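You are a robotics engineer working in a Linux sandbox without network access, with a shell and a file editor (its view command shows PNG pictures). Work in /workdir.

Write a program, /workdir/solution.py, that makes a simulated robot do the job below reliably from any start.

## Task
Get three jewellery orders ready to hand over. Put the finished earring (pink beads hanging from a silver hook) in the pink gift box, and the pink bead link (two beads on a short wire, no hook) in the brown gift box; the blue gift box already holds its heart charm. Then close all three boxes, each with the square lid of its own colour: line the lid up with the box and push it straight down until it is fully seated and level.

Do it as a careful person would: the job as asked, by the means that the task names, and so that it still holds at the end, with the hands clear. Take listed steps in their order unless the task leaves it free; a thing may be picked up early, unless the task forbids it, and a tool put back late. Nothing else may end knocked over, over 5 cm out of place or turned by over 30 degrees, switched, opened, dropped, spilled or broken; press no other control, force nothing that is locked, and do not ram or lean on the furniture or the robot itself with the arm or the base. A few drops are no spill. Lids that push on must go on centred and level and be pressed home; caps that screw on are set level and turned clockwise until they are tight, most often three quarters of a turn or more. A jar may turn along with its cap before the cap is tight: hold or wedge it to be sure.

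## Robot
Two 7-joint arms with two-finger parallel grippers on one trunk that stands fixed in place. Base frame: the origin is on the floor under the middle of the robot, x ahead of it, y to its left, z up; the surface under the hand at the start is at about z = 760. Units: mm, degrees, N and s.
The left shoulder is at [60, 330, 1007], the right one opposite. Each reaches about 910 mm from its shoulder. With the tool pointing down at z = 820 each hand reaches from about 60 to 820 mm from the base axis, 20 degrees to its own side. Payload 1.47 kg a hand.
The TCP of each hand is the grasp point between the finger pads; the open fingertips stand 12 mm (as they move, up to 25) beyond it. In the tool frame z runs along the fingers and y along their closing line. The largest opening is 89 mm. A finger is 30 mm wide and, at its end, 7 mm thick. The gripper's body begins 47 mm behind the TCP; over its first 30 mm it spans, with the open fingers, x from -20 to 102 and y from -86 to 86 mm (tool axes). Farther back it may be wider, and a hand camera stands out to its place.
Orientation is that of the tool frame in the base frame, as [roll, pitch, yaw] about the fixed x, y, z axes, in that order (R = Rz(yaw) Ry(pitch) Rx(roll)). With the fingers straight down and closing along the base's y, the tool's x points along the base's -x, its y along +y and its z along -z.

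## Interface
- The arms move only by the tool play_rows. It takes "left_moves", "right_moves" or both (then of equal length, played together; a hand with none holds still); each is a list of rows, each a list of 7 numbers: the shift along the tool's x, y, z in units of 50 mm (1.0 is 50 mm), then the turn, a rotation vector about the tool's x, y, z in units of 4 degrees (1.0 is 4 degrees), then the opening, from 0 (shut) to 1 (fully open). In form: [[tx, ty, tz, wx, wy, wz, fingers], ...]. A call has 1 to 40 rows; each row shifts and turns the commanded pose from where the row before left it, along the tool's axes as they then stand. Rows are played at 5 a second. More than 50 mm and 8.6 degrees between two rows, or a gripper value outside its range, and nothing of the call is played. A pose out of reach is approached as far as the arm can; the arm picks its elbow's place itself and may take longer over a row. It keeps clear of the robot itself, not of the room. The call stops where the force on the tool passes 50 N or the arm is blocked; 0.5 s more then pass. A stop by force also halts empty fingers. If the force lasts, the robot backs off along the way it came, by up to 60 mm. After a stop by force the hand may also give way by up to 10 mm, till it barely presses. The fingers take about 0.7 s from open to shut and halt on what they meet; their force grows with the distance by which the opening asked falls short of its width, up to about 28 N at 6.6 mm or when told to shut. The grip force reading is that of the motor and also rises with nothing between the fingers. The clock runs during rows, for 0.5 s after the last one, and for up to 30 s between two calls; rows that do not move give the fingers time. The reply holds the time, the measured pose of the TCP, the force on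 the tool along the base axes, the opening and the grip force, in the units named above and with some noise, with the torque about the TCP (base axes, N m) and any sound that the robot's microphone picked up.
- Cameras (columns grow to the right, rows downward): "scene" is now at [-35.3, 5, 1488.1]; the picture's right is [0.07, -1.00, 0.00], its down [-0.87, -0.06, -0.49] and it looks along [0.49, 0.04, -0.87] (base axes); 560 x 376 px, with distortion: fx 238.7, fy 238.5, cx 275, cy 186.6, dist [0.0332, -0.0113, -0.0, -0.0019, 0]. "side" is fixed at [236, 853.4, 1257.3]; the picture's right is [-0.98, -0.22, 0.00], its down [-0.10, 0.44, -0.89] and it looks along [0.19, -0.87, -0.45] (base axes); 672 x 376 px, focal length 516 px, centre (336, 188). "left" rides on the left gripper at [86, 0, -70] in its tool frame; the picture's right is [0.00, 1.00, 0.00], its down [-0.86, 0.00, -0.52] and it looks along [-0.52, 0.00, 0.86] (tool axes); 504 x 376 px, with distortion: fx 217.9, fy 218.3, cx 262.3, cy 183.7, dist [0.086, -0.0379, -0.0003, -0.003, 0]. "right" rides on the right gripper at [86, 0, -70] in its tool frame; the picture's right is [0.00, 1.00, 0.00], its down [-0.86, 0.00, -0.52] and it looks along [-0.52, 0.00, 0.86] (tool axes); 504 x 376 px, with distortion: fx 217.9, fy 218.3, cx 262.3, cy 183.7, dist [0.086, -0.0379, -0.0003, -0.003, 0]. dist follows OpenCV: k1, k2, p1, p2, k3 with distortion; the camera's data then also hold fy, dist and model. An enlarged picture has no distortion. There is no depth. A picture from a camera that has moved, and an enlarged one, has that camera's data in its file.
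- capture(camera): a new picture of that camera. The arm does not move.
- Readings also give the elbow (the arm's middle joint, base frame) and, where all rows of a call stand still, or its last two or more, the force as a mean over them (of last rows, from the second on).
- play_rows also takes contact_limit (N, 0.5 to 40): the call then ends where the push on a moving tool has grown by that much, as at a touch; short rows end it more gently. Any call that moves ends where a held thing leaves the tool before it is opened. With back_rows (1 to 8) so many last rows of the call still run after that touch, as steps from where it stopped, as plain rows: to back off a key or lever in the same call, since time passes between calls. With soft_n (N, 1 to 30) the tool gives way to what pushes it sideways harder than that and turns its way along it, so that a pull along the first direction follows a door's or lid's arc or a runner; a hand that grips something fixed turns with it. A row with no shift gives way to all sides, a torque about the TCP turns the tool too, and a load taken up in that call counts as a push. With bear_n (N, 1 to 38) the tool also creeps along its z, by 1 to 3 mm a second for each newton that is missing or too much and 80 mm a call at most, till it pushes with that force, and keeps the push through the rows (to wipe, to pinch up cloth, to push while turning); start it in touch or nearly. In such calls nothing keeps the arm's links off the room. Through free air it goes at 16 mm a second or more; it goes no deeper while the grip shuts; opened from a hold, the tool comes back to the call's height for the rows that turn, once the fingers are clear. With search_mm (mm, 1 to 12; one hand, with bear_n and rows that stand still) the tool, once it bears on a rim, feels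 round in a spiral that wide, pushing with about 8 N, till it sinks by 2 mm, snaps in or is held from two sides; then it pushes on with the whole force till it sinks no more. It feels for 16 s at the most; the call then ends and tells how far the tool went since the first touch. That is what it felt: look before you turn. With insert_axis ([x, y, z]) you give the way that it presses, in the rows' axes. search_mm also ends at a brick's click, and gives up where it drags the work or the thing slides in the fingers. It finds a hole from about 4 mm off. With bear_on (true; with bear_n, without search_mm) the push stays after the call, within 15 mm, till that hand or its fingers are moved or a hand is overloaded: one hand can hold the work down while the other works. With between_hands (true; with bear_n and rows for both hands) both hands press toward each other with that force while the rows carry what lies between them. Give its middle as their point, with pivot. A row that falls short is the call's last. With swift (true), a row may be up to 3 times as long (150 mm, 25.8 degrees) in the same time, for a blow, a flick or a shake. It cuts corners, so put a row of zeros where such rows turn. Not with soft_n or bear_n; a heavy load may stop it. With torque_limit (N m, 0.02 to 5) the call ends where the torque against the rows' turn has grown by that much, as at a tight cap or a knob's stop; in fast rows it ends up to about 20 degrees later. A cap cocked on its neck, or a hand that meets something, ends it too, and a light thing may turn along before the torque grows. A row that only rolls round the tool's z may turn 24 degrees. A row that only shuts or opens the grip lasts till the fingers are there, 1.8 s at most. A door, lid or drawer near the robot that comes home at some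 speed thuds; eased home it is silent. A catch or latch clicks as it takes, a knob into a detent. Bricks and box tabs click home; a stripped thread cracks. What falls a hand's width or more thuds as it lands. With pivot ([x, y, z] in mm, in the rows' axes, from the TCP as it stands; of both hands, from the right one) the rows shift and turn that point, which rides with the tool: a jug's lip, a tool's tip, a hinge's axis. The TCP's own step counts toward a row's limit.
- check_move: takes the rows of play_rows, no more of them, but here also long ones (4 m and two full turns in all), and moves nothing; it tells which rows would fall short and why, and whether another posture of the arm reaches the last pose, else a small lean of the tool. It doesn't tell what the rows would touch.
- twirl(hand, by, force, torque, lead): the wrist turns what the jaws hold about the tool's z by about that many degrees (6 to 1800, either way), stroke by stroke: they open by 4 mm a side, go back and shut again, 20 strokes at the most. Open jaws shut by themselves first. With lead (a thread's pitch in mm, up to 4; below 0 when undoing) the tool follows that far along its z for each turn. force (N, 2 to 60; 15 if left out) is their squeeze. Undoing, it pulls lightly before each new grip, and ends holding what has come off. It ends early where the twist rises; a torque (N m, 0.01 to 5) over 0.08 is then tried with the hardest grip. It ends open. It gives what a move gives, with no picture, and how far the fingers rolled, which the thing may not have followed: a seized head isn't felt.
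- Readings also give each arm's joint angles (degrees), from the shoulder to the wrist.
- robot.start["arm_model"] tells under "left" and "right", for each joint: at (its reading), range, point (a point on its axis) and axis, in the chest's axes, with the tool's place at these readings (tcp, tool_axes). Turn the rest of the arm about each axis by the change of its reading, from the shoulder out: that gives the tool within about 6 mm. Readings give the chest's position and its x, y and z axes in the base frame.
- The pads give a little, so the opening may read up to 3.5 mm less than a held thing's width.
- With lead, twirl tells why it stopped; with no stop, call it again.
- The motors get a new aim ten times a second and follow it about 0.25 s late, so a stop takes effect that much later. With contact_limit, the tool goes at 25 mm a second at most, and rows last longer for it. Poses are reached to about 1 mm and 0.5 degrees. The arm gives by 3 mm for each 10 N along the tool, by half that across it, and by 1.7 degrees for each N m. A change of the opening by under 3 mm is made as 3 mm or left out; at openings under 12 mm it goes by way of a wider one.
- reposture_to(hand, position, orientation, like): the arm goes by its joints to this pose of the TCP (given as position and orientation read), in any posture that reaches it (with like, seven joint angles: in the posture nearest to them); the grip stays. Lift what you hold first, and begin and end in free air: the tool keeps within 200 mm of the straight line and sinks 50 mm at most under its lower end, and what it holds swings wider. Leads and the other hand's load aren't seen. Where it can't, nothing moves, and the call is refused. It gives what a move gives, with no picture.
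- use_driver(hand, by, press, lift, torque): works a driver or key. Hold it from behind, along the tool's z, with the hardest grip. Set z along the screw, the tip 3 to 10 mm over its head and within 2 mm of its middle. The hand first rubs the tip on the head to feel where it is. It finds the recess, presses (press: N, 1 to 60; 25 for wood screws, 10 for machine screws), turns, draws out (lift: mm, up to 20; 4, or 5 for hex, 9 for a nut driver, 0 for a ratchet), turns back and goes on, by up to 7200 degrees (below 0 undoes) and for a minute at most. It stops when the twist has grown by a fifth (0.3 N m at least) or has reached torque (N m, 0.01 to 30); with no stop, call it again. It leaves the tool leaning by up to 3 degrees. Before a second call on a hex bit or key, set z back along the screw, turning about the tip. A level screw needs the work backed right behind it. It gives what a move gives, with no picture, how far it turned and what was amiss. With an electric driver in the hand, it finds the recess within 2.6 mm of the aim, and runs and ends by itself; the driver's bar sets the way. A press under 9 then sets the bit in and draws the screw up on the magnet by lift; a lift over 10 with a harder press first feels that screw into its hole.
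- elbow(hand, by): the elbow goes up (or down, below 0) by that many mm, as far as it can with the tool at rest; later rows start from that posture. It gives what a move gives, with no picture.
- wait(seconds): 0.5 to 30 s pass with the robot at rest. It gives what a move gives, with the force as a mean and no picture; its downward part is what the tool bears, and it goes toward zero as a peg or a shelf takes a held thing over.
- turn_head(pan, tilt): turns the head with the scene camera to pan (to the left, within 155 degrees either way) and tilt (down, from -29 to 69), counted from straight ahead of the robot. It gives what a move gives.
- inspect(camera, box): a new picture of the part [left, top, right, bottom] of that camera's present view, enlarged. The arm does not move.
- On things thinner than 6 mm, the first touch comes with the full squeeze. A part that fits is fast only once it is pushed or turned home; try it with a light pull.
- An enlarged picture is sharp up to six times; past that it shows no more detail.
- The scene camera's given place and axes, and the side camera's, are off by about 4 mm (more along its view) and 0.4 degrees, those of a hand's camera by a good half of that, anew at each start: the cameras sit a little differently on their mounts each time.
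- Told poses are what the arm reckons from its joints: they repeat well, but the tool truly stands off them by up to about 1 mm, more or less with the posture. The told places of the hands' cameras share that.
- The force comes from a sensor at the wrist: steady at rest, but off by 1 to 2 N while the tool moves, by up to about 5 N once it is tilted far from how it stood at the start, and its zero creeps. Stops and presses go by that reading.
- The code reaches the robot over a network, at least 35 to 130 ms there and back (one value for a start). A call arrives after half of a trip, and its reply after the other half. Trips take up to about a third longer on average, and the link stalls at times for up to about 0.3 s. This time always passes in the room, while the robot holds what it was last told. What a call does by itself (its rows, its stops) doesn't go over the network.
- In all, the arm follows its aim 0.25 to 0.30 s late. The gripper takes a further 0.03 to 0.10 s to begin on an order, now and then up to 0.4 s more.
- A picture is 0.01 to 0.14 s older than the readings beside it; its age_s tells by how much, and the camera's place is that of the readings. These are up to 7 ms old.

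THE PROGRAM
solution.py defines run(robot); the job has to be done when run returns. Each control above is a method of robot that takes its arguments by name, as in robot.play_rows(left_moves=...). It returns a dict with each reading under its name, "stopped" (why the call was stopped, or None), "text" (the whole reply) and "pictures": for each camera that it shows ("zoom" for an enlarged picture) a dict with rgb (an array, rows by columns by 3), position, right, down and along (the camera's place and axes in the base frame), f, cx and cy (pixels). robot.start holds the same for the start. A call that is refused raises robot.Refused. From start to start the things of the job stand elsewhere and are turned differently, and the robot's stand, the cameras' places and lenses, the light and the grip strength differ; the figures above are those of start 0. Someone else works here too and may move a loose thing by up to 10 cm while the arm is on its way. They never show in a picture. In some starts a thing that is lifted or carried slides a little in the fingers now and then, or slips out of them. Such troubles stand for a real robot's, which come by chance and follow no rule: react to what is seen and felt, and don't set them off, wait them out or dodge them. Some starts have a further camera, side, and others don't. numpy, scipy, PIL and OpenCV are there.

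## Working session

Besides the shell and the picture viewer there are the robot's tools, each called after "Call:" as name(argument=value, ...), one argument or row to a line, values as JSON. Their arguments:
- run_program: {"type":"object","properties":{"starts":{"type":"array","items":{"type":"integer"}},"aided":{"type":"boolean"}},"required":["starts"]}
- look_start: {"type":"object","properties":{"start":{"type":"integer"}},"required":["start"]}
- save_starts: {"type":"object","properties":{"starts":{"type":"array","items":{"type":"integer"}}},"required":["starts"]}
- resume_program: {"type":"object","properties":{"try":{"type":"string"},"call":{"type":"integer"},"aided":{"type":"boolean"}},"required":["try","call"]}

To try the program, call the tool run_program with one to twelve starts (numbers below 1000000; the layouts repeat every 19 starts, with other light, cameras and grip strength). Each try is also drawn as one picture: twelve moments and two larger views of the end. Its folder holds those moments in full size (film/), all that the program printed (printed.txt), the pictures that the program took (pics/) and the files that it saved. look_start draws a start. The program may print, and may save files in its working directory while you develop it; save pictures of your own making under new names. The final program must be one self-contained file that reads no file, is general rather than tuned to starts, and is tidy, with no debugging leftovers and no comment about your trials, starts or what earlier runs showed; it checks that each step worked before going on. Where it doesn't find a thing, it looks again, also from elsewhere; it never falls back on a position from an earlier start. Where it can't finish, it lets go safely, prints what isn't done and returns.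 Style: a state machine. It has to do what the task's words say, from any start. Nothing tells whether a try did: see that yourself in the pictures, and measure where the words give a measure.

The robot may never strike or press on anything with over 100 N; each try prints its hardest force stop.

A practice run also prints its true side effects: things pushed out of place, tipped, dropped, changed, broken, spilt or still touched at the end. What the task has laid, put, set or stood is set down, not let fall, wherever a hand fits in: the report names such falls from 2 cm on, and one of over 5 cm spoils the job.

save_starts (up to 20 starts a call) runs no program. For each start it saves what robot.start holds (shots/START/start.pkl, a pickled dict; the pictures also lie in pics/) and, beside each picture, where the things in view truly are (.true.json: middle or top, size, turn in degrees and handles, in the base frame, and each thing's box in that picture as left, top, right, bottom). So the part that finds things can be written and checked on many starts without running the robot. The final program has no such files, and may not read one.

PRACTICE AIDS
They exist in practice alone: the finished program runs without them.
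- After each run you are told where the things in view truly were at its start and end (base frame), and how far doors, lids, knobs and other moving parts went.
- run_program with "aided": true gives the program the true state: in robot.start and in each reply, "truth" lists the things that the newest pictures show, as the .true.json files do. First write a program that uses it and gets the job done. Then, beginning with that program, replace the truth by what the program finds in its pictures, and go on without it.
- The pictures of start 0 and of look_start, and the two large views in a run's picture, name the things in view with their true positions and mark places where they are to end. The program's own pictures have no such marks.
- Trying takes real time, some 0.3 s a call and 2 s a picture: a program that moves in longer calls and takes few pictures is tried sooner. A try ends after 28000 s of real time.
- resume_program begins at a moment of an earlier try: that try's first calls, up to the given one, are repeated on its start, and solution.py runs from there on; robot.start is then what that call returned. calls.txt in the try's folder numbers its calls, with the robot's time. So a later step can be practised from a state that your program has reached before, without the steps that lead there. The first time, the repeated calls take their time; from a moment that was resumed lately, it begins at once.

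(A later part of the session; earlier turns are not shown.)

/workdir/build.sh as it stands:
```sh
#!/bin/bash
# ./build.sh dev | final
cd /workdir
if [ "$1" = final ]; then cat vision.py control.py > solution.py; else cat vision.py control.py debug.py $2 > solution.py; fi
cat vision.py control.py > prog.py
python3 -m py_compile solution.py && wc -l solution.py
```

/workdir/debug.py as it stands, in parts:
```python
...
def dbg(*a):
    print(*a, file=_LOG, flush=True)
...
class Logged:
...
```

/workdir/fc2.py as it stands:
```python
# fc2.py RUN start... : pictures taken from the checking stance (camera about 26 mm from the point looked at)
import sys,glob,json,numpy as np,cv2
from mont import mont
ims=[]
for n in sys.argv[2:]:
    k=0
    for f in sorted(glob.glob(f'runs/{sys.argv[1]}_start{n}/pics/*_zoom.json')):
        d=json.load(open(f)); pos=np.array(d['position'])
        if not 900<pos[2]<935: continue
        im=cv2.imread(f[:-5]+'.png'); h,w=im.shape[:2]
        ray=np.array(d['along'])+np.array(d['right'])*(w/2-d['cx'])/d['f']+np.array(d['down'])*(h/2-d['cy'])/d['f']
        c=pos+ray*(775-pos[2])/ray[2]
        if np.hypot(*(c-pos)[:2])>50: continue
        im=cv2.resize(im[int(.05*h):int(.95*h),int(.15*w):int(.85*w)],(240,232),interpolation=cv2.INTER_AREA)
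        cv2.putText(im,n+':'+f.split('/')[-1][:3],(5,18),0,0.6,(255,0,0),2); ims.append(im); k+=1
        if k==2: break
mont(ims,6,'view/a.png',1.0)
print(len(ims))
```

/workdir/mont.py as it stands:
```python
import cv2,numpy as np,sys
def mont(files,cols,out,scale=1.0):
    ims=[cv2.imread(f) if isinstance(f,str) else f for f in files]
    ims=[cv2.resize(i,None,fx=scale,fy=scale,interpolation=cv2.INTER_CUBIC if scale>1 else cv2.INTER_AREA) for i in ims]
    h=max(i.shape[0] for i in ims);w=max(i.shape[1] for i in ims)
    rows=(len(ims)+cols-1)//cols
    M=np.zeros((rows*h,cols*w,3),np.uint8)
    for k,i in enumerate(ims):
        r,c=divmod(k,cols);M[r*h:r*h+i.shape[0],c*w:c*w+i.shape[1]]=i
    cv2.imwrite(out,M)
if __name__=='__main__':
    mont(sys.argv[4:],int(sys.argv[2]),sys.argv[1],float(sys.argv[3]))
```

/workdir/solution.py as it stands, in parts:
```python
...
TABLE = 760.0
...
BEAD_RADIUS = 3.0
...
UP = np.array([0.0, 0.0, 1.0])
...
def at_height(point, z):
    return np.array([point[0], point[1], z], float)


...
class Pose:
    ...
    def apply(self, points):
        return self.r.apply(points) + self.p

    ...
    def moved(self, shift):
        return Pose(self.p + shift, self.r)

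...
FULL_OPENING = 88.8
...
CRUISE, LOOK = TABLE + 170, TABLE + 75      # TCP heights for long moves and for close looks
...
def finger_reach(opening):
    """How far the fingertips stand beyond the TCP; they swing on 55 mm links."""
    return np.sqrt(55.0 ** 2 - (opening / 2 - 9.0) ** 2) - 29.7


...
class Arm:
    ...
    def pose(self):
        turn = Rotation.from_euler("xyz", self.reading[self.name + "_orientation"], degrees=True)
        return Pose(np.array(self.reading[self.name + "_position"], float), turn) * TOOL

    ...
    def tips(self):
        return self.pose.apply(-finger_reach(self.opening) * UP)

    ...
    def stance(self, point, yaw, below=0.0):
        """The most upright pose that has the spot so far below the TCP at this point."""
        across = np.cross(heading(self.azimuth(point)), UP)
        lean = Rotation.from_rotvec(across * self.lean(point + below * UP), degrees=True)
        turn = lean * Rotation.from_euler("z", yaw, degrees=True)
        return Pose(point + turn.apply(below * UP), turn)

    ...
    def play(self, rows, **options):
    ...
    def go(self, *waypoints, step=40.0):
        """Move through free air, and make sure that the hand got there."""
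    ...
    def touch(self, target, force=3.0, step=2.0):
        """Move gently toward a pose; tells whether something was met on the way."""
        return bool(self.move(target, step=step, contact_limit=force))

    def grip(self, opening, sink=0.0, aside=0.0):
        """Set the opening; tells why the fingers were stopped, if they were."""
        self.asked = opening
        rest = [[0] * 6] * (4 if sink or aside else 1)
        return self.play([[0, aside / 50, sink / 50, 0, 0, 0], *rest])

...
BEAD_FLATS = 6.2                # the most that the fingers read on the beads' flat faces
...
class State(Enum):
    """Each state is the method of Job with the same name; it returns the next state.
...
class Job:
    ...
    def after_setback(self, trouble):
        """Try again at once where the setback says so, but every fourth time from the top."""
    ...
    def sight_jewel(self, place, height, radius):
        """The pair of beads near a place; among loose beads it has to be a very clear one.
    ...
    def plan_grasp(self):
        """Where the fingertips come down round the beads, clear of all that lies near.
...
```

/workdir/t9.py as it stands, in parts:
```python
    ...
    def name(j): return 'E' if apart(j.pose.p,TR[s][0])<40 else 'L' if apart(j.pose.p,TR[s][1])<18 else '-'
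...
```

Call:
run_program(
  starts=[156,168,169,170,171,172,173,174,175,176,177,178],
)

```text
start 156: the program ran to its end; ended at 235 s after 172 calls; force stops 0; side effects: none; picture: runs/049_start156/film.png
truly, at the start (base frame, mm): bead link middle [523.0, 31.0, 763.0], turned -62.0 degrees; gift box middle [469.0, -85.0, 773.0], turned 144.0 degrees; gift box middle [564.0, -234.0, 773.0], turned -78.0 degrees; gift box lid middle [565.0, -336.0, 766.0], turned -6.0 degrees; gift box lid middle [572.0, -111.0, 766.0], turned -82.0 degrees; gift box lid middle [601.0, 485.0, 766.0], turned 33.0 degrees; gift box middle [530.0, 110.0, 773.0], turned -90.0 degrees; bead drop middle [438.0, -340.0, 763.0], turned to -60.6 degrees (shut -125.0, open 125.0); heart charm middle [539.0, 110.0, 762.0], turned -90.0 degrees; sponge middle [680.0, -480.0, 776.0]; round-nose pliers handle middle [632.0, -55.0, 766.0], turned to -0.0 degrees (shut 0.0, open 15.0); sorting dish middle [700.0, -200.0, 772.0], turned -90.0 degrees; brass bangle middle [720.0, -370.0, 762.0], turned -90.0 degrees; round-nose pliers middle [657.0, -52.0, 766.0], turned -90.0 degrees; steel bangle middle [750.0, -285.0, 762.0], turned -90.0 degrees
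truly, at the end (base frame, mm): gift box middle [469.0, -85.0, 773.0], turned 144.0 degrees; gift box middle [566.0, -235.0, 773.0], turned -78.0 degrees; gift box lid middle [566.0, -235.0, 781.0], turned 12.0 degrees; gift box lid middle [469.0, -85.0, 781.0], turned 54.0 degrees; gift box lid middle [531.0, 109.0, 781.0], turned -90.0 degrees; gift box middle [530.0, 109.0, 773.0], turned -90.0 degrees
truly, parts that move: bead drop turns from -125 (shut) to 125 (open) degrees: -60.6 at the start, -60.6 to -20 on the way, -31.7 at the end; round-nose pliers handle turns from 0 (shut) to 15 (open) degrees: -0 at the start, -0 to -0 on the way, -0 at the end; kitchen scale tare button slides from 0 (shut) to 2 (open) mm: -0 at the start, -0 to -0 on the way, -0 at the end; flat-nose pliers handle turns from 0 (shut) to 24 (open) degrees: -0 at the start, -0 to -0 on the way, -0 at the end; cleaner time key slides from 0 (shut) to 2 (open) mm: -0 at the start, -0 to -0 on the way, -0 at the end
blue: the lid caught on the rim
Both pieces are packed and all three boxes are closed.

start 168: the program ran to its end; ended at 230 s after 167 calls; force stops 0; side effects: none; picture: runs/049_start168/film.png
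truly, at the start (base frame, mm): bead link middle [573.0, 27.0, 763.0], turned 69.0 degrees; gift box middle [269.0, 164.0, 773.0], turned 174.0 degrees; gift box middle [253.0, 57.0, 773.0], turned 113.0 degrees; gift box lid middle [329.0, -269.0, 766.0], turned -12.0 degrees; gift box lid middle [343.0, -167.0, 766.0], turned 175.0 degrees; gift box lid middle [422.0, 306.0, 766.0], turned -180.0 degrees; gift box middle [380.0, 160.0, 773.0], turned -90.0 degrees; sorting dish middle [550.0, -150.0, 772.0], turned -90.0 degrees; round-nose pliers middle [507.0, -2.0, 766.0], turned -90.0 degrees; round-nose pliers handle middle [482.0, -5.0, 766.0], turned to -0.0 degrees (shut 0.0, open 15.0); heart charm middle [389.0, 160.0, 762.0], turned -90.0 degrees; steel bangle middle [600.0, -235.0, 762.0], turned -90.0 degrees; heart charm middle [700.0, -72.0, 770.0], turned 20.0 degrees; brass bangle middle [570.0, -320.0, 762.0], turned -90.0 degrees; heart charm middle [703.0, -22.0, 770.0], turned 25.0 degrees; heart charm middle [734.0, -95.0, 770.0], turned -65.0 degrees
truly, at the end (base frame, mm): gift box middle [269.0, 164.0, 773.0], turned 174.0 degrees; gift box middle [254.0, 60.0, 773.0], turned 113.0 degrees; gift box lid middle [254.0, 60.0, 781.0], turned 114.0 degrees; gift box lid middle [269.0, 164.0, 781.0], turned -96.0 degrees; gift box lid middle [381.0, 159.0, 781.0], turned 90.0 degrees; gift box middle [380.0, 159.0, 773.0], turned -90.0 degrees; water jug middle [580.0, -575.0, 832.0], turned -70.0 degrees; kitchen scale tare button middle [474.0, 665.0, 779.0], slid to -0.0 (shut 0.0, open 2.0); sponge middle [530.0, -430.0, 776.0]; sorting dish middle [530.0, 430.0, 772.0], turned -90.0 degrees; sorting dish middle [610.0, 520.0,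 772.0], turned -90.0 degrees; brass bangle middle [570.0, -320.0, 762.0], turned -90.0 degrees; kitchen scale middle [560.0, 720.0, 769.0], turned -90.0 degrees
truly, parts that move: round-nose pliers handle turns from 0 (shut) to 15 (open) degrees: -0 at the start, -0 to -0 on the way, -0 at the end; kitchen scale tare button slides from 0 (shut) to 2 (open) mm: -0 at the start, -0 to -0 on the way, -0 at the end; bead drop turns from -125 (shut) to 125 (open) degrees: -60.6 at the start, -78.8 to -5.2 on the way, -21 at the end; phone side button slides from 0 (shut) to 1 (open) mm: -0 at the start, -0 to -0 on the way, -0 at the end; flat-nose pliers handle turns from 0 (shut) to 24 (open) degrees: -0 at the start, -0 to -0 on the way, -0 at the end
Both pieces are packed and all three boxes are closed.

start 169: the program ran to its end; ended at 220 s after 164 calls; force stops 0; side effects: none; picture: runs/049_start169/film.png
truly, at the start (base frame, mm): bead link middle [526.0, 210.0, 763.0], turned -75.0 degrees; gift box middle [377.0, -22.0, 773.0], turned -164.0 degrees; gift box middle [386.0, 106.0, 773.0], turned -160.0 degrees; gift box lid middle [511.0, -161.0, 766.0], turned 150.0 degrees; gift box lid middle [369.0, -228.0, 766.0], turned 72.0 degrees; gift box lid middle [408.0, 376.0, 766.0], turned 119.0 degrees; gift box middle [480.0, 110.0, 773.0], turned -90.0 degrees; heart charm middle [489.0, 110.0, 762.0], turned -90.0 degrees; round-nose pliers handle middle [582.0, -55.0, 766.0], turned to -0.0 degrees (shut 0.0, open 15.0); round-nose pliers middle [607.0, -52.0, 766.0], turned -90.0 degrees; sorting dish middle [650.0, -200.0, 772.0], turned -90.0 degrees; sorting dish middle [630.0, 380.0, 772.0], turned -90.0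 degrees; steel bangle middle [700.0, -285.0, 762.0], turned -90.0 degrees; brass bangle middle [670.0, -370.0, 762.0], turned -90.0 degrees
truly, at the end (base frame, mm): gift box middle [378.0, -20.0, 773.0], turned -164.0 degrees; gift box middle [386.0, 105.0, 773.0], turned -160.0 degrees; gift box lid middle [386.0, 104.0, 781.0], turned -160.0 degrees; gift box lid middle [379.0, -21.0, 781.0], turned 106.0 degrees; gift box lid middle [480.0, 108.0, 781.0], turned 90.0 degrees; gift box middle [481.0, 108.0, 773.0], turned -90.0 degrees; kitchen scale tare button middle [574.0, 615.0, 779.0], slid to -0.0 (shut 0.0, open 2.0); sponge middle [630.0, -480.0, 776.0]
truly, parts that move: round-nose pliers handle turns from 0 (shut) to 15 (open) degrees: -0 at the start, -0 to -0 on the way, -0 at the end; kitchen scale tare button slides from 0 (shut) to 2 (open) mm: -0 at the start, -0 to -0 on the way, -0 at the end; bead drop turns from -125 (shut) to 125 (open) degrees: -60.6 at the start, -69.2 to -13.8 on the way, -46.4 at the end; cleaner start key slides from 0 (shut) to 2 (open) mm: -0 at the start, -0 to -0 on the way, -0 at the end; flat-nose pliers handle turns from 0 (shut) to 24 (open) degrees: -0 at the start, -0 to -0 on the way, -0 at the end
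Both pieces are packed and all three boxes are closed.

start 170: the program ran to its end; ended at 211 s after 154 calls; force stops 0; side effects: none; picture: runs/049_start170/film.png
truly, at the start (base frame, mm): gift box middle [380.0, 30.0, 773.0], turned 17.0 degrees; bead earring middle [392.0, -335.0, 761.0], turned 92.0 degrees; gift box middle [514.0, -72.0, 773.0], turned 26.0 degrees; gift box lid middle [340.0, -74.0, 766.0], turned 7.0 degrees; gift box lid middle [522.0, -343.0, 766.0], turned 162.0 degrees; gift box lid middle [492.0, 309.0, 766.0], turned 16.0 degrees; gift box middle [480.0, 60.0, 773.0], turned -90.0 degrees; bead drop middle [408.0, -332.0, 763.0], turned to -60.6 degrees (shut -125.0, open 125.0); sorting dish middle [650.0, -250.0, 772.0], turned -90.0 degrees; round-nose pliers handle middle [582.0, -105.0, 766.0], turned to -0.0 degrees (shut 0.0, open 15.0); heart charm middle [489.0, 60.0, 762.0], turned -90.0 degrees; round-nose pliers middle [607.0, -102.0, 766.0], turned -90.0 degrees; steel bangle middle [700.0, -335.0, 762.0], turned -90.0 degrees; brass bangle middle [670.0, -420.0, 762.0], turned -90.0 degrees; sponge middle [630.0, -530.0, 776.0]; sorting dish middle [630.0, 330.0, 772.0], turned -90.0 degrees
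truly, at the end (base frame, mm): gift box middle [380.0, 31.0, 773.0], turned 18.0 degrees; gift box middle [514.0, -71.0, 773.0], turned 26.0 degrees; gift box lid middle [513.0, -71.0, 781.0], turned -64.0 degrees; gift box lid middle [380.0, 31.0, 781.0], turned -72.0 degrees; gift box lid middle [480.0, 59.0, 781.0], turned -90.0 degrees; gift box middle [480.0, 60.0, 773.0], turned -90.0 degrees; kitchen scale tare button middle [574.0, 565.0, 779.0], slid to -0.0 (shut 0.0, open 2.0); sponge middle [630.0, -530.0, 776.0]
truly, parts that move: bead drop turns from -125 (shut) to 125 (open) degrees: -60.6 at the start, -60.6 to -16.8 on the way, -45.4 at the end; round-nose pliers handle turns from 0 (shut) to 15 (open) degrees: -0 at the start, -0 to -0 on the way, -0 at the end; kitchen scale tare button slides from 0 (shut) to 2 (open) mm: -0 at the start, -0 to -0 on the way, -0 at the end; flat-nose pliers handle turns from 0 (shut) to 24 (open) degrees: -0 at the start, -0 to -0 on the way, -0 at the end; cleaner time key slides from 0 (shut) to 2 (open) mm: -0 at the start, -0 to -0 on the way, -0 at the end
Both pieces are packed and all three boxes are closed.

start 171: the program ran to its end; ended at 269 s after 193 calls; force stops 1, the hardest at 50 N; side effects: none; picture: runs/049_start171/film.png
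truly, at the start (base frame, mm): gift box middle [344.0, -22.0, 773.0], turned -69.0 degrees; gift box middle [488.0, -68.0, 773.0], turned 152.0 degrees; gift box lid middle [429.0, -323.0, 766.0], turned 111.0 degrees; gift box lid middle [345.0, -160.0, 766.0], turned 160.0 degrees; gift box lid middle [360.0, 162.0, 766.0], turned 70.0 degrees; gift box middle [480.0, 160.0, 773.0], turned -90.0 degrees; heart charm middle [489.0, 160.0, 762.0], turned -90.0 degrees; sorting dish middle [650.0, -150.0, 772.0], turned -90.0 degrees; round-nose pliers handle middle [582.0, -5.0, 766.0], turned to -0.0 degrees (shut 0.0, open 15.0); round-nose pliers middle [607.0, -2.0, 766.0], turned -90.0 degrees; steel bangle middle [700.0, -235.0, 762.0], turned -90.0 degrees; brass bangle middle [670.0, -320.0, 762.0], turned -90.0 degrees; sponge middle [630.0, -430.0, 776.0]
truly, at the end (base frame, mm): gift box middle [345.0, -21.0, 773.0], turned -69.0 degrees; gift box middle [489.0, -68.0, 773.0], turned 151.0 degrees; gift box lid middle [489.0, -68.0, 781.0], turned 151.0 degrees; gift box lid middle [345.0, -22.0, 781.0], turned -69.0 degrees; gift box lid middle [481.0, 160.0, 781.0], turned 0.0 degrees; gift box middle [481.0, 160.0, 773.0], turned -90.0 degrees; kitchen scale tare button middle [574.0, 665.0, 779.0], slid to -0.0 (shut 0.0, open 2.0); sponge middle [630.0, -430.0, 776.0]; sorting dish middle [630.0, 430.0, 772.0], turned -90.0 degrees; water jug middle [680.0, -575.0, 832.0], turned -70.0 degrees
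truly, parts that move: round-nose pliers handle turns from 0 (shut) to 15 (open) degrees: -0 at the start, -0 to -0 on the way, -0 at the end; kitchen scale tare button slides from 0 (shut) to 2 (open) mm: -0 at the start, -0 to -0 on the way, -0 at the end; bead drop turns from -125 (shut) to 125 (open) degrees: -60.6 at the start, -66.7 to -6.8 on the way, -26.4 at the end; cleaner time key slides from 0 (shut) to 2 (open) mm: -0 at the start, -0 to -0 on the way, -0 at the end; cleaner start key slides from 0 (shut) to 2 (open) mm: -0 at the start, -0 to -0 on the way, -0 at the end; flat-nose pliers handle turns from 0 (shut) to 24 (open) degrees: -0 at the start, -0 to -0 on the way, -0 at the end
earring: the fingers did not close on the beads
brown: the lid slid in the fingers
Both pieces are packed and all three boxes are closed.

start 172: the program ran to its end; ended at 232 s after 165 calls; force stops 0; side effects: none; picture: runs/049_start172/film.png
truly, at the start (base frame, mm): gift box middle [379.0, 83.0, 773.0], turned -172.0 degrees; gift box middle [491.0, -14.0, 773.0], turned -89.0 degrees; gift box lid middle [498.0, -112.0, 766.0], turned 118.0 degrees; gift box lid middle [364.0, -8.0, 766.0], turned 87.0 degrees; gift box lid middle [420.0, 494.0, 766.0], turned 90.0 degrees; gift box middle [480.0, 160.0, 773.0], turned -90.0 degrees; round-nose pliers handle middle [582.0, -5.0, 766.0], turned to -0.0 degrees (shut 0.0, open 15.0); round-nose pliers middle [607.0, -2.0, 766.0], turned -90.0 degrees; sorting dish middle [650.0, -150.0, 772.0], turned -90.0 degrees; heart charm middle [489.0, 160.0, 762.0], turned -90.0 degrees; steel bangle middle [700.0, -235.0, 762.0], turned -90.0 degrees; brass bangle middle [670.0,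 -320.0, 762.0], turned -90.0 degrees; sorting dish middle [630.0, 430.0, 772.0], turned -90.0 degrees; heart charm middle [800.0, -72.0, 770.0], turned 20.0 degrees; heart charm middle [803.0, -22.0, 770.0], turned 25.0 degrees
truly, at the end (base frame, mm): gift box middle [380.0, 82.0, 773.0], turned -172.0 degrees; gift box middle [492.0, -14.0, 773.0], turned -89.0 degrees; gift box lid middle [492.0, -14.0, 781.0], turned 92.0 degrees; gift box lid middle [380.0, 81.0, 781.0], turned 98.0 degrees; gift box lid middle [481.0, 159.0, 781.0], turned 0.0 degrees; gift box middle [480.0, 159.0, 773.0], turned -90.0 degrees; kitchen scale tare button middle [574.0, 665.0, 779.0], slid to -0.0 (shut 0.0, open 2.0); sponge middle [630.0, -430.0, 776.0]; sorting dish middle [630.0, 430.0, 772.0], turned -90.0 degrees; water jug middle [680.0, -575.0, 832.0], turned -70.0 degrees
truly, parts that move: round-nose pliers handle turns from 0 (shut) to 15 (open) degrees: -0 at the start, -0 to -0 on the way, -0 at the end; kitchen scale tare button slides from 0 (shut) to 2 (open) mm: -0 at the start, -0 to -0 on the way, -0 at the end; flat-nose pliers handle turns from 0 (shut) to 24 (open) degrees: -0 at the start, -0 to -0 on the way, -0 at the end; bead drop turns from -125 (shut) to 125 (open) degrees: -60.6 at the start, -60.6 to -12.6 on the way, -42.4 at the end; hook eye turns from 0 (shut) to 70 (open) degrees: -0 at the start, -0 to -0 on the way, -0 at the end
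Both pieces are packed and all three boxes are closed.

start 173: the program ran to its end; ended at 238 s after 168 calls; force stops 0; side effects: none; picture: runs/049_start173/film.png
truly, at the start (base frame, mm): gift box middle [484.0, -137.0, 773.0], turned -130.0 degrees; gift box middle [387.0, 25.0, 773.0], turned -110.0 degrees; gift box lid middle [369.0, -221.0, 766.0], turned 11.0 degrees; gift box lid middle [473.0, -403.0, 766.0], turned -29.0 degrees; gift box lid middle [400.0, 371.0, 766.0], turned 8.0 degrees; gift box middle [480.0, 60.0, 773.0], turned -90.0 degrees; kitchen scale tare button middle [574.0, 565.0, 779.0], slid to -0.0 (shut 0.0, open 2.0); kitchen scale middle [660.0, 620.0, 769.0], turned -90.0 degrees; round-nose pliers handle middle [582.0, -105.0, 766.0], turned to -0.0 degrees (shut 0.0, open 15.0); round-nose pliers middle [607.0, -102.0, 766.0], turned -90.0 degrees; sorting dish middle [650.0, -250.0, 772.0], turned -90.0 degrees; heart charm middle [489.0, 60.0, 762.0], turned -90.0 degrees; sorting dish middle [710.0, 420.0, 772.0], turned -90.0 degrees; sorting dish middle [630.0, 330.0, 772.0], turned -90.0 degrees; teardrop pendant mould middle [800.0, 530.0, 764.0], turned -90.0 degrees; steel bangle middle [700.0, -335.0, 762.0], turned -90.0 degrees
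truly, at the end (base frame, mm): gift box middle [486.0, -137.0, 773.0], turned -131.0 degrees; gift box middle [389.0, 25.0, 773.0], turned -110.0 degrees; gift box lid middle [389.0, 26.0, 781.0], turned 160.0 degrees; gift box lid middle [487.0, -136.0, 781.0], turned 49.0 degrees; gift box lid middle [481.0, 59.0, 781.0], turned -90.0 degrees; gift box middle [481.0, 59.0, 773.0], turned -90.0 degrees; kitchen scale tare button middle [574.0, 565.0, 779.0], slid to -0.0 (shut 0.0, open 2.0); sponge middle [630.0, -530.0, 776.0]
truly, parts that move: kitchen scale tare button slides from 0 (shut) to 2 (open) mm: -0 at the start, -0 to -0 on the way, -0 at the end; round-nose pliers handle turns from 0 (shut) to 15 (open) degrees: -0 at the start, -0 to -0 on the way, -0 at the end; bead drop turns from -125 (shut) to 125 (open) degrees: -60.6 at the start, -71.1 to -15.2 on the way, -38 at the end; flat-nose pliers handle turns from 0 (shut) to 24 (open) degrees: -0 at the start, -0 to -0 on the way, -0 at the end; hook eye turns from 0 (shut) to 70 (open) degrees: -0 at the start, -0 to -0 on the way, -0 at the end; hook eye turns from 0 (shut) to 70 (open) degrees: -0 at the start, -0 to -0 on the way, -0 at the end; hook eye turns from 0 (shut) to 70 (open) degrees: -0 at the start, -0 to -0 on the way, -0 at the end
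Both pieces are packed and all three boxes are closed.

start 174: the program ran to its end; ended at 223 s after 159 calls; force stops 0; side effects: none; picture: runs/049_start174/film.png
truly, at the start (base frame, mm): gift box middle [449.0, -136.0, 773.0], turned 149.0 degrees; gift box middle [475.0, 103.0, 773.0], turned -79.0 degrees; gift box lid middle [583.0, -110.0, 766.0], turned 144.0 degrees; gift box lid middle [448.0, -347.0, 766.0], turned -82.0 degrees; gift box lid middle [601.0, 492.0, 766.0], turned -147.0 degrees; gift box middle [580.0, 160.0, 773.0], turned -90.0 degrees; heart charm middle [589.0, 160.0, 762.0], turned -90.0 degrees; bead drop middle [531.0, -256.0, 763.0], turned to -60.6 degrees (shut -125.0, open 125.0); round-nose pliers handle middle [682.0, -5.0, 766.0], turned to -0.0 degrees (shut 0.0, open 15.0)
truly, at the end (base frame, mm): gift box middle [450.0, -136.0, 773.0], turned 149.0 degrees; gift box middle [485.0, 102.0, 773.0], turned -78.0 degrees; gift box lid middle [485.0, 102.0, 781.0], turned -168.0 degrees; gift box lid middle [450.0, -136.0, 781.0], turned 59.0 degrees; gift box lid middle [580.0, 159.0, 781.0], turned 90.0 degrees; gift box middle [581.0, 159.0, 773.0], turned -90.0 degrees
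truly, parts that move: bead drop turns from -125 (shut) to 125 (open) degrees: -60.6 at the start, -64.4 to 28.7 on the way, -44.6 at the end; round-nose pliers handle turns from 0 (shut) to 15 (open) degrees: -0 at the start, -0 to -0 on the way, -0 at the end; top drawer unit drawer slides from 0 (shut) to 455 (open) mm: 0 at the start, 0 to 0 on the way, 0 at the end; flat-nose pliers handle turns from 0 (shut) to 24 (open) degrees: -0 at the start, -0 to -0 on the way, -0 at the end; kitchen scale tare button slides from 0 (shut) to 2 (open) mm: -0 at the start, -0 to -0 on the way, -0 at the end
Both pieces are packed and all three boxes are closed.

start 175: the program ran to its end; ended at 256 s after 190 calls; force stops 1, the hardest at 50 N; side effects: none; picture: runs/049_start175/film.png
truly, at the start (base frame, mm): bead link middle [523.0, 31.0, 763.0], turned -62.0 degrees; gift box middle [469.0, -85.0, 773.0], turned 144.0 degrees; bead earring middle [453.0, -337.0, 761.0], turned -88.0 degrees; gift box middle [564.0, -234.0, 773.0], turned -78.0 degrees; gift box lid middle [565.0, -336.0, 766.0], turned -6.0 degrees; gift box lid middle [572.0, -111.0, 766.0], turned -82.0 degrees; gift box lid middle [601.0, 485.0, 766.0], turned 33.0 degrees; gift box middle [530.0, 110.0, 773.0], turned -90.0 degrees; heart charm middle [539.0, 110.0, 762.0], turned -90.0 degrees; bead drop middle [438.0, -340.0, 763.0], turned to -60.6 degrees (shut -125.0, open 125.0); round-nose pliers handle middle [632.0, -55.0, 766.0], turned to -0.0 degrees (shut 0.0, open 15.0); round-nose pliers middle [657.0, -52.0, 766.0], turned -90.0 degrees; sorting dish middle [700.0, -200.0, 772.0], turned -90.0 degrees; flat-nose pliers handle middle [834.0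, 25.0, 764.0], turned to -0.0 degrees (shut 0.0, open 24.0); sorting dish middle [680.0, 380.0, 772.0], turned -90.0 degrees; steel bangle middle [750.0, -285.0, 762.0], turned -90.0 degrees
truly, at the end (base frame, mm): bead link middle [471.0, -86.0, 765.0], turned -35.0 degrees; gift box middle [470.0, -85.0, 773.0], turned 145.0 degrees; gift box middle [565.0, -235.0, 773.0], turned -78.0 degrees; gift box lid middle [565.0, -234.0, 781.0], turned 12.0 degrees; gift box lid middle [470.0, -85.0, 781.0], turned 55.0 degrees; gift box lid middle [530.0, 110.0, 781.0], turned -90.0 degrees; gift box middle [530.0, 110.0, 773.0], turned -90.0 degrees; kitchen scale tare button middle [624.0, 615.0, 779.0], slid to -0.0 (shut 0.0, open 2.0)
truly, parts that move: bead drop turns from -125 (shut) to 125 (open) degrees: -60.6 at the start, -72.8 to -14.1 on the way, -31.1 at the end; round-nose pliers handle turns from 0 (shut) to 15 (open) degrees: -0 at the start, -0 to -0 on the way, -0 at the end; flat-nose pliers handle turns from 0 (shut) to 24 (open) degrees: -0 at the start, -0 to -0 on the way, -0 at the end; kitchen scale tare button slides from 0 (shut) to 2 (open) mm: -0 at the start, -0 to -0 on the way, -0 at the end; top drawer unit drawer slides from 0 (shut) to 455 (open) mm: 0 at the start, 0 to 0 on the way, 0 at the end; resin lamp key slides from 0 (shut) to 2 (open) mm: -0 at the start, -0 to -0 on the way, -0 at the end
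earring: the fingers did not close on the beads
Both pieces are packed and all three boxes are closed.

start 176: the program ran to its end; ended at 229 s after 180 calls; force stops 0; side effects: none; picture: runs/049_start176/film.png
truly, at the start (base frame, mm): bead link middle [527.0, 206.0, 763.0], turned 67.0 degrees; gift box middle [342.0, 95.0, 773.0], turned -124.0 degrees; gift box middle [458.0, -1.0, 773.0], turned 100.0 degrees; gift box lid middle [485.0, -352.0, 766.0], turned 143.0 degrees; gift box lid middle [337.0, -167.0, 766.0], turned 28.0 degrees; gift box lid middle [377.0, 266.0, 766.0], turned -5.0 degrees; gift box middle [480.0, 110.0, 773.0], turned -90.0 degrees; round-nose pliers handle middle [582.0, -55.0, 766.0], turned to -0.0 degrees (shut 0.0, open 15.0); heart charm middle [489.0, 110.0, 762.0], turned -90.0 degrees; round-nose pliers middle [607.0, -52.0, 766.0], turned -90.0 degrees; sorting dish middle [650.0, -200.0, 772.0], turned -90.0 degrees; sorting dish middle [630.0, 380.0, 772.0], turned -90.0 degrees; steel bangle middle [700.0, -285.0, 762.0], turned -90.0 degrees; brass bangle middle [670.0, -370.0, 762.0], turned -90.0 degrees; sponge middle [630.0, -480.0, 776.0]
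truly, at the end (base frame, mm): gift box middle [343.0, 95.0, 773.0], turned -125.0 degrees; gift box middle [457.0, -1.0, 773.0], turned 100.0 degrees; gift box lid middle [457.0, -1.0, 781.0], turned -80.0 degrees; gift box lid middle [343.0, 96.0, 781.0], turned 55.0 degrees; gift box lid middle [480.0, 109.0, 781.0], turned 0.0 degrees; gift box middle [481.0, 109.0, 773.0], turned -90.0 degrees; kitchen scale tare button middle [574.0, 615.0, 779.0], slid to -0.0 (shut 0.0, open 2.0); sponge middle [630.0, -480.0, 776.0]
truly, parts that move: round-nose pliers handle turns from 0 (shut) to 15 (open) degrees: -0 at the start, -0 to -0 on the way, -0 at the end; kitchen scale tare button slides from 0 (shut) to 2 (open) mm: -0 at the start, -0 to -0 on the way, -0 at the end; cleaner lid turns from 0 (shut) to 100 (open) degrees: -0 at the start, -0 to -0 on the way, -0 at the end; bead drop turns from -125 (shut) to 125 (open) degrees: -60.6 at the start, -60.6 to 46.5 on the way, -24.9 at the end; flat-nose pliers handle turns from 0 (shut) to 24 (open) degrees: -0 at the start, -0 to -0 on the way, -0 at the end; pin end turns from 0 (shut) to 85 (open) degrees: -0 at the start, -0 to -0 on the way, -0 at the end; pin end turns from 0 (shut) to 85 (open) degrees: -0 at the start, -0 to -0 on the way, -0 at the end; pin end turns from 0 (shut) to 85 (open) degrees: -0 at the start, -0 to -0 on the way, -0 at the end
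pink: the lid caught on the rim
Both pieces are packed and all three boxes are closed.

start 177: the program ran to its end; ended at 225 s after 161 calls; force stops 0; side effects: none; picture: runs/049_start177/film.png
truly, at the start (base frame, mm): gift box middle [374.0, 157.0, 773.0], turned 135.0 degrees; gift box middle [676.0, 6.0, 773.0], turned -82.0 degrees; gift box lid middle [512.0, -77.0, 766.0], turned -122.0 degrees; gift box lid middle [341.0, -187.0, 766.0], turned 71.0 degrees; gift box lid middle [510.0, 314.0, 766.0], turned -26.0 degrees; gift box middle [480.0, 110.0, 773.0], turned -90.0 degrees; heart charm middle [489.0, 110.0, 762.0], turned -90.0 degrees; round-nose pliers handle middle [582.0, -55.0, 766.0], turned to -0.0 degrees (shut 0.0, open 15.0); sorting dish middle [650.0, -200.0, 772.0], turned -90.0 degrees; round-nose pliers middle [607.0, -52.0, 766.0], turned -90.0 degrees; head pin middle [643.0, 264.0, 761.0], turned -174.0 degrees; sorting dish middle [630.0, 380.0, 772.0], turned -90.0 degrees; steel bangle middle [700.0, -285.0, 762.0], turned -90.0 degrees; brass bangle middle [670.0, -370.0, 762.0], turned -90.0 degrees
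truly, at the end (base frame, mm): gift box middle [375.0, 156.0, 773.0], turned 135.0 degrees; gift box middle [677.0, 6.0, 773.0], turned -82.0 degrees; gift box lid middle [677.0, 6.0, 781.0], turned 98.0 degrees; gift box lid middle [375.0, 156.0, 781.0], turned 45.0 degrees; gift box lid middle [480.0, 109.0, 781.0], turned -90.0 degrees; gift box middle [480.0, 109.0, 773.0], turned -90.0 degrees; kitchen scale tare button middle [574.0, 615.0, 779.0], slid to -0.0 (shut 0.0, open 2.0); sponge middle [630.0, -480.0, 776.0]
truly, parts that move: round-nose pliers handle turns from 0 (shut) to 15 (open) degrees: -0 at the start, -0 to -0 on the way, -0 at the end; kitchen scale tare button slides from 0 (shut) to 2 (open) mm: -0 at the start, -0 to -0 on the way, -0 at the end; bead drop turns from -125 (shut) to 125 (open) degrees: -60.6 at the start, -66 to -16.4 on the way, -35.3 at the end; cleaner time key slides from 0 (shut) to 2 (open) mm: -0 at the start, -0 to -0 on the way, -0 at the end; flat-nose pliers handle turns from 0 (shut) to 24 (open) degrees: -0 at the start, -0 to -0 on the way, -0 at the end; hook eye turns from 0 (shut) to 70 (open) degrees: -0 at the start, -0 to -0 on the way, -0 at the end; hook eye turns from 0 (shut) to 70 (open) degrees: -0 at the start, -0 to -0 on the way, -0 at the end; hook eye turns from 0 (shut) to 70 (open) degrees: -0 at the start, -0 to -0 on the way, -0 at the end
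Both pieces are packed and all three boxes are closed.

start 178: the program ran to its end; ended at 235 s after 163 calls; force stops 0; side effects: none; picture: runs/049_start178/film.png
truly, at the start (base frame, mm): bead link middle [591.0, -3.0, 763.0], turned 20.0 degrees; gift box middle [433.0, -281.0, 773.0], turned 170.0 degrees; gift box middle [578.0, -257.0, 773.0], turned -131.0 degrees; gift box lid middle [504.0, -387.0, 766.0], turned 135.0 degrees; gift box lid middle [540.0, -138.0, 766.0], turned -66.0 degrees; gift box lid middle [560.0, 251.0, 766.0], turned 34.0 degrees; gift box middle [530.0, 110.0, 773.0], turned -90.0 degrees; heart charm middle [539.0, 110.0, 762.0], turned -90.0 degrees; round-nose pliers handle middle [632.0, -55.0, 766.0], turned to -0.0 degrees (shut 0.0, open 15.0); round-nose pliers middle [657.0, -52.0, 766.0], turned -90.0 degrees; sponge middle [680.0, -480.0, 776.0]; sorting dish middle [700.0, -200.0, 772.0], turned -90.0 degrees; brass bangle middle [720.0, -370.0, 762.0], turned -90.0 degrees; steel bangle middle [750.0, -285.0, 762.0], turned -90.0 degrees
truly, at the end (base frame, mm): gift box middle [436.0, -280.0, 773.0], turned 171.0 degrees; gift box middle [564.0, -249.0, 773.0], turned -131.0 degrees; gift box lid middle [564.0, -249.0, 781.0], turned -131.0 degrees; gift box lid middle [435.0, -281.0, 781.0], turned -99.0 degrees; gift box lid middle [531.0, 109.0, 781.0], turned 0.0 degrees; gift box middle [531.0, 109.0, 773.0], turned -90.0 degrees
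truly, parts that move: round-nose pliers handle turns from 0 (shut) to 15 (open) degrees: -0 at the start, -0 to -0 on the way, -0 at the end; kitchen scale tare button slides from 0 (shut) to 2 (open) mm: -0 at the start, -0 to -0 on the way, -0 at the end; flat-nose pliers handle turns from 0 (shut) to 24 (open) degrees: -0 at the start, -0 to -0 on the way, -0 at the end; cleaner time key slides from 0 (shut) to 2 (open) mm: -0 at the start, -0 to -0 on the way, -0 at the end; cleaner start key slides from 0 (shut) to 2 (open) mm: -0 at the start, -0 to -0 on the way, -0 at the end; cleaner lid turns from 0 (shut) to 100 (open) degrees: -0 at the start, -0 to -0 on the way, -0 at the end; bead drop turns from -125 (shut) to 125 (open) degrees: -43.9 at the start, -43.9 to -19.1 on the way, -38.1 at the end; top drawer unit drawer slides from 0 (shut) to 455 (open) mm: 0 at the start, 0 to 0 on the way, 0 at the end
Both pieces are packed and all three boxes are closed.
```

```bash
cd /workdir && cp solution.py final_049.py && python fc2.py 049 156 168 169 170 171 172 173 174 175 176 177 178; for n in 171 175; do sed -n 10,30p runs/049_start$n/calls.txt | tr '\n' ';'; echo; done; cat exp16.py; cat t45.py; cat debug.py
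```

```text
24
10 22.4 s play_rows;11 22.6 s inspect;12 22.7 s inspect;13 23.9 s play_rows;14 24.0 s inspect;15 25.7 s play_rows;16 26.5 s play_rows;17 28.6 s play_rows;18 31.4 s play_rows;19 32.7 s play_rows;20 34.3 s play_rows;21 35.2 s play_rows;22 36.4 s play_rows;23 37.6 s play_rows;24 39.1 s play_rows;25 40.6 s play_rows;26 44.3 s reposture_to;27 45.4 s turn_head;28 45.5 s inspect;29 45.6 s inspect;30 45.7 s inspect;
10 18.4 s play_rows;11 18.5 s inspect;12 18.6 s inspect;13 19.7 s play_rows;14 19.8 s inspect;15 21.8 s play_rows;16 22.6 s play_rows;17 24.6 s play_rows;18 27.8 s play_rows;19 29.2 s play_rows;20 30.8 s play_rows;21 32.1 s play_rows;22 33.3 s play_rows;23 34.6 s play_rows;24 36.0 s play_rows;25 37.2 s play_rows;26 38.4 s reposture_to;27 39.5 s turn_head;28 39.6 s inspect;29 39.7 s inspect;30 39.8 s inspect;

_put = Job.put_jewel
def _put_jewel(self):
    dbg("RES held", self.step, self.arm.opening)
    return _put(self)
Job.put_jewel = _put_jewel
def run(robot):
    job = Job(Logged(robot)); job.todo = ["earring"]
    try:
        job.run()
    finally:
        pickle.dump(_PICS, open("pics.pkl", "wb"))
import re,glob,sys,numpy as np,collections
rows=[]
for d in sorted(sum((glob.glob('runs/%s_start*'%p) for p in sys.argv[1:]),[])):
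    L=open(d+'/log.txt').read().split('\n')
    for i,l in enumerate(L):
        if l.startswith('== put_jewel'):
            pre=[x for x in L[i-5:i] if ' play ' in x]
            post=[]
            for x in L[i+1:]:
                if x.startswith('=='): break
                post.append(x)
            g=lambda x:(eval(re.search(r'pos=(\[.*?\])',x)[1]),*map(float,re.search(r'op=([\d.]+)/([\d.]+)',x).groups()))
            a=g(pre[-2]); P=[g(x) for x in post if ' play ' in x]
            slip=any('left the' in x or 'held thing' in x for x in post)
            rows.append((d[5:],l.split("'")[1],a[0][2],a[1],a[2],[p[1] for p in P[:4]],slip))
for kind in ('earring','link'):
    print(kind,sorted(collections.Counter(round(r[3]*2.5)/2.5 for r in rows if r[1]==kind).items()))
for r in rows:
    if r[-1] or r[0].startswith('039') or r[3]>6.6: print(r)
for kind in ('earring','link'):
    for w in (5.2,5.6,6.0,6.4):
        q=[r for r in rows if r[1]==kind and round(r[3]*2.5)/2.5==w]
        if q: print(kind,w,len(q),'z',np.percentile([r[2] for r in q],[0,25,50,75,100]).round(1),'changed',sum(abs(r[5][-1]-r[3])>.2 for r in q),'layouts',sorted(collections.Counter(int(r[0].split('start')[1])%19 for r in q).items()))


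# ---- development wrapper (not part of the final program)
import pickle, time, sys, re, traceback
_LOG = open("log.txt", "w")
_PICS = []
def dbg(*a):
    print(*a, file=_LOG, flush=True)
def _fmt(p):
    if p is None: return "None"
    e = p.r.as_euler("xyz", degrees=True)
    return "(%.2f %.2f %.2f | %.2f %.2f %.2f)" % (*p.p, *e)
class Logged:
    def __init__(s, robot):
        s.r = robot; s.start = robot.start; s.Refused = robot.Refused; s.truth = {}
    def __getattr__(s, name):
        f = getattr(s.r, name)
        def call(**kw):
            r = f(**kw)
            if name in ("play_rows", "reposture_to", "wait"):
                h = kw.get("hand") or ("left" if "left_moves" in kw else "right")
                rows = kw.get(h + "_moves", [])
                o = {k: v for k, v in kw.items() if k not in (h + "_moves", "position", "orientation", "like", "hand")}
                e = r[h + "_orientation"]
                dbg("   %6.1f %s %s n=%d %s pos=%s rpy=%s F=%s T=%s op=%s/%s j=%s %s" % (r["clock"], name[:4], h[0], len(rows), o or "", r[h + "_position"],
                    [round(wrap(e[0] - 180), 1), e[1], round(wrap(e[2] - 180), 1)], r[h + "_force"], r[h + "_torque"], r[h + "_opening"], r[h + "_grasp_force"], ",".join("%.0f" % q for q in r[h + "_joint angles"]), (r["stopped"] or "")[:90]))
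                m = re.search(r"(?i)[^\n]*(sound|heard|click|thud|out of reach)[^\n]*", r["text"])
                if m: dbg("   SOUND", m.group(0)[-150:])
            return r
        return call
def _wrap_state(name):
    f = getattr(Job, name)
    def g(self):
        dbg("==", name, self.todo[:1])
        t = time.process_time()
        try:
            return f(self)
        except Setback as e:
            dbg("!! setback", e); raise
        except Exception as e:
            dbg("!! CRASH", traceback.format_exc()); raise
        finally:
            if name == "survey":
                dbg("   boxes", {c: _fmt(p) for c, p in self.boxes.items()}, "lids", {c: _fmt(p) for c, p in self.lids.items()})
                dbg("   leads", [(j.pose.p[:2].round().tolist(), round(j.score, 2), len(j.wire)) for j in self.leads])
            if name in ("find_jewel", "pick_jewel", "find_dropped") and self.jewel: dbg("   jewel", _fmt(self.jewel.pose), round(self.jewel.score, 2), len(self.jewel.wire))
            if name in ("align_lid", "put_jewel"): dbg("   box", _fmt(self.box), "in_hand", self.load and _fmt(self.load.in_hand))
            if name == "find_lid": dbg("   lid", _fmt(self.lid))
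    setattr(Job, name, g)
for _s in State:
    _wrap_state(_s.name.lower())
def _wrap_fit(name):
    f = globals()[name]
    def g(view, *a, **k):
        r = f(view, *a, **k)
        if sys._getframe(1).f_code.co_name not in ("find_boxes", "find_lid", "<listcomp>"):
            dbg("   ", name, _fmt(r.pose), "share %.2f len %.0f" % (r.share, r.length))
        return r
    globals()[name] = g
_wrap_fit("fit_lid"); _wrap_fit("fit_box")
_rf = refit_lid
def refit_lid(view, pose, *a):
    r = _rf(view, pose, *a)
    if sys._getframe(1).f_code.co_name == "lid_has_shifted":
        dbg("    SHIFT", _fmt(pose.inverse() * r.pose), "%.2f share %.2f" % (np.abs(r.pose.apply(LID_SOLID) - pose.apply(LID_SOLID)).max(), r.share))
    return r
_sl = Job.sight_lid
def _sight_lid(self, p, radius):
    r = _sl(self, p, radius); dbg("    sight_lid", sys._getframe(1).f_code.co_name, radius, _fmt(r)); return r
Job.sight_lid = _sight_lid
_se = Arm.settle
def _settle(self, target, points):
    e0 = (self.pose.apply(points) - target.apply(points)).mean(0)
    _se(self, target, points)
    dbg("    SETTLE", e0.round(2), target.r.inv().apply((self.pose.apply(points) - target.apply(points)).mean(0)).round(2), _fmt(target.inverse() * self.pose))
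Arm.settle = _settle
_pic = Arm.picture_of
def _picture_of(self, points):
    v = _pic(self, points)
    fr = sys._getframe(1); names = []
    while fr and len(names) < 6:
        names.append(fr.f_code.co_name); fr = fr.f_back
    _PICS.append(dict(rgb=v.rgb.astype(np.uint8), origin=v.origin, axes=v.axes, f=v.f, centre=v.centre, hand=self.pose.p, quat=self.pose.r.as_quat(), opening=self.opening, grey=self.grey, names=names, arm=self.name, clock=self.reading.get("clock")))
    dbg("    pic", len(_PICS) - 1, names[:3])
    return v
Arm.picture_of = _picture_of
_cal = Arm.calibrate
def _calibrate(self):
    _cal(self); dbg("    mount", self.name, round(self.match,2), self.mount.p.round(2))
Arm.calibrate = _calibrate
_plan = Job.plan_grasp
def _plan_grasp(self):
    r = _plan(self); dbg("    grasp", (self.jewel.pose.inverse().apply(r[0])).round(1), "turn", round(wrap(r[1] - self.jewel.pose.yaw, 180)), "opening", r[2]); return r
Job.plan_grasp = _plan_grasp
_fj = find_jewels
def find_jewels(view, low, high, step, least):
    r = _fj(view, low, high, step, min(least, 0.2))
    if step < 1: dbg("    jewels", [(j.pose.p[:2].round(1).tolist(), round(j.pose.yaw), round(j.score, 2), len(j.wire)) for j in r[:4]])
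    return [j for j in r if j.score > least]
def run(robot):
    try:
        Job(Logged(robot)).run()
    finally:
        pickle.dump(_PICS, open("pics.pkl", "wb"))

_sb = Job.sight_box
def _sight_box(self, p, radius):
    r = _sb(self, p, radius); dbg("    sight_box", radius, _fmt(r)); return r
Job.sight_box = _sight_box
```

View /workdir/view/a.png

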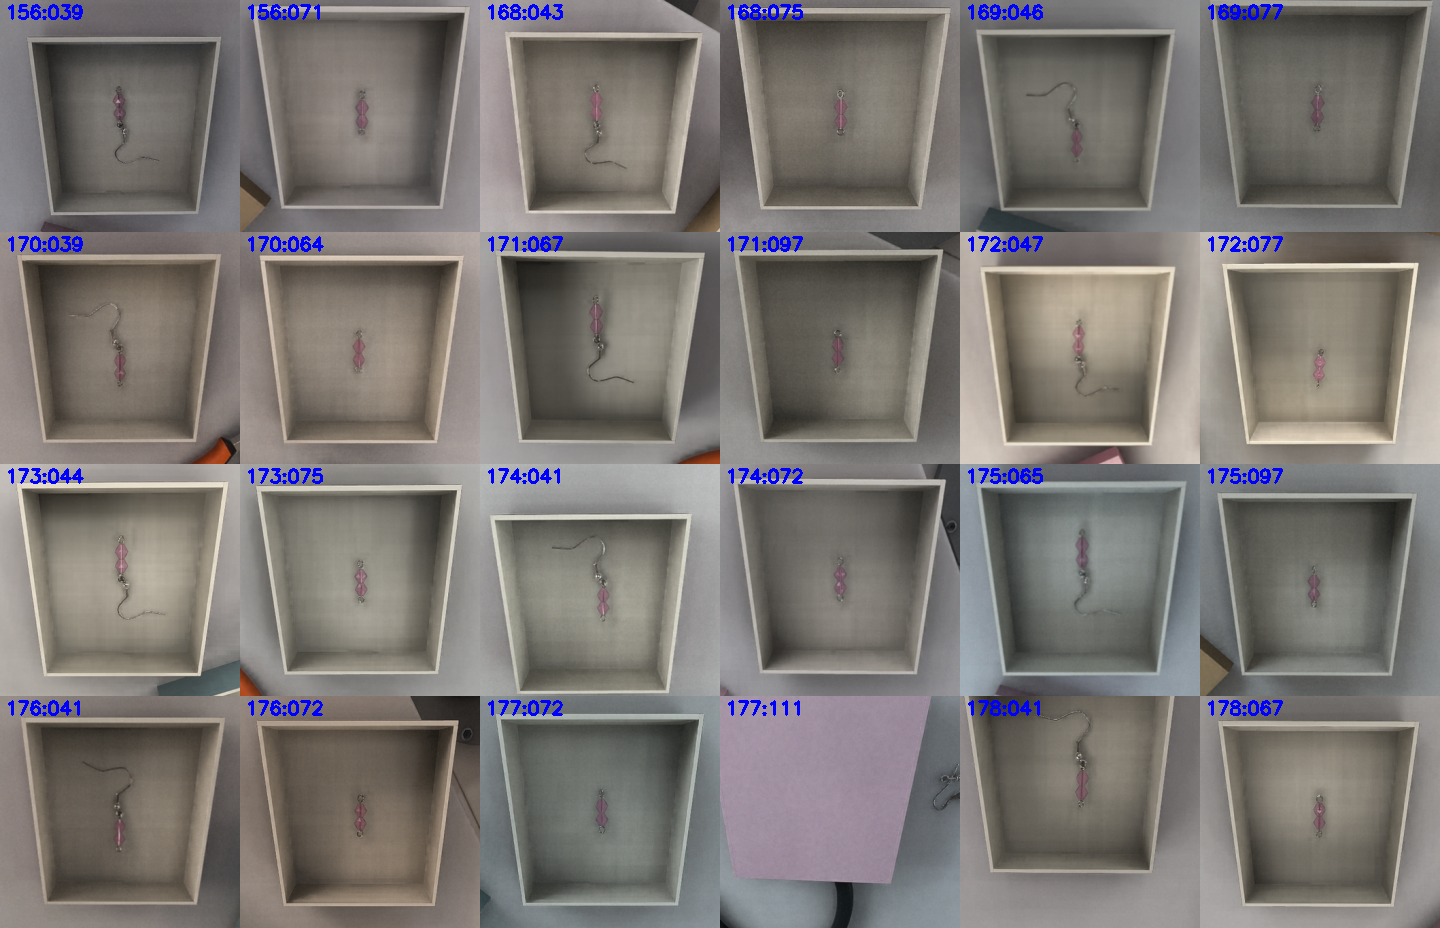

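```bash
cd /workdir && ls runs/049_start177/pics | grep png | head -24 | tr '\n' ' '; python mont.py view/b.png 3 0.6 $(ls runs/049_start177/pics/*_zoom.png | sed -n '9p;11p;12p')
cat > exp19.py <<'EOF'

VARIANTS = [(3, 0), (3, 1), (1.5, 0), (0, 0), (0, 1)]
def run(robot):
    job = Job(Logged(robot)); job.todo = ["earring"]
    state = State.SURVEY
    while state is not State.PICK_JEWEL:
        try: state = getattr(job, state.name.lower())()
        except Setback as e: state = job.after_setback(e)
        if state is State.FINISH: return
    arm = job.arm; rng = np.random.default_rng(int(abs(arm.pose.p[0]) * 10)); n = 0
    for cycle in range(14):
        arm.asked = FULL_OPENING
        j = job.sight_jewel(job.jewel.pose, LOOK - 10, 45)
        if j is None: break
        job.jewel = j
        centre, yaw, opening, leeway = job.plan_grasp()
        down = arm.stance(at_height(centre, TABLE), yaw, finger_reach(opening))
        arm.grip(opening); arm.go(down.moved(40 * UP))
        met = arm.touch(down.moved(8 * UP), step=5) or arm.touch(down.moved(-7 * UP), 2.5, 1.0)
        if met and arm.tips[2] < TABLE + leeway:
            stopped = arm.grip(0.0, sink=(opening / 2 - BEAD_RADIUS) * abs(down.r.apply([0, 1.0, 0])[2]))
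            dbg("RES first", 0, 0, 0, arm.opening, int(bool(stopped)))
            up, sign = 0, 1
            for k in range(14):
                if stopped or not 3.5 < arm.opening < 6.9: break
                prev = arm.opening
                aside, rise = VARIANTS[rng.integers(len(VARIANTS))] if prev > BEAD_FLATS else (0, 0)
                arm.asked = 14.0
                arm.play([[0, sign * aside / 50, (up - rise) / 50, 0, 0, 0]] + [[0] * 6] * 4)
                up = rise; sign *= -1 if aside else 1
                stopped = arm.grip(0.0)
                dbg("RES again", prev, aside, rise, arm.opening, int(bool(stopped)))
        arm.grip(16.0); arm.go(arm.pose.moved(30 * UP), step=10)
EOF
./build.sh dev exp19.py
```

```text
000_left.png 000_right.png 000_scene.png 000_side.png 005_zoom.png 006_zoom.png 007_zoom.png 008_zoom.png 009_zoom.png 010_zoom.png 013_zoom.png 014_zoom.png 016_zoom.png 029_zoom.png 031_zoom.png 041_zoom.png 048_zoom.png 049_zoom.png 051_zoom.png 061_zoom.png 064_zoom.png 072_zoom.png 075_zoom.png 077_zoom.png 1534 solution.py
```

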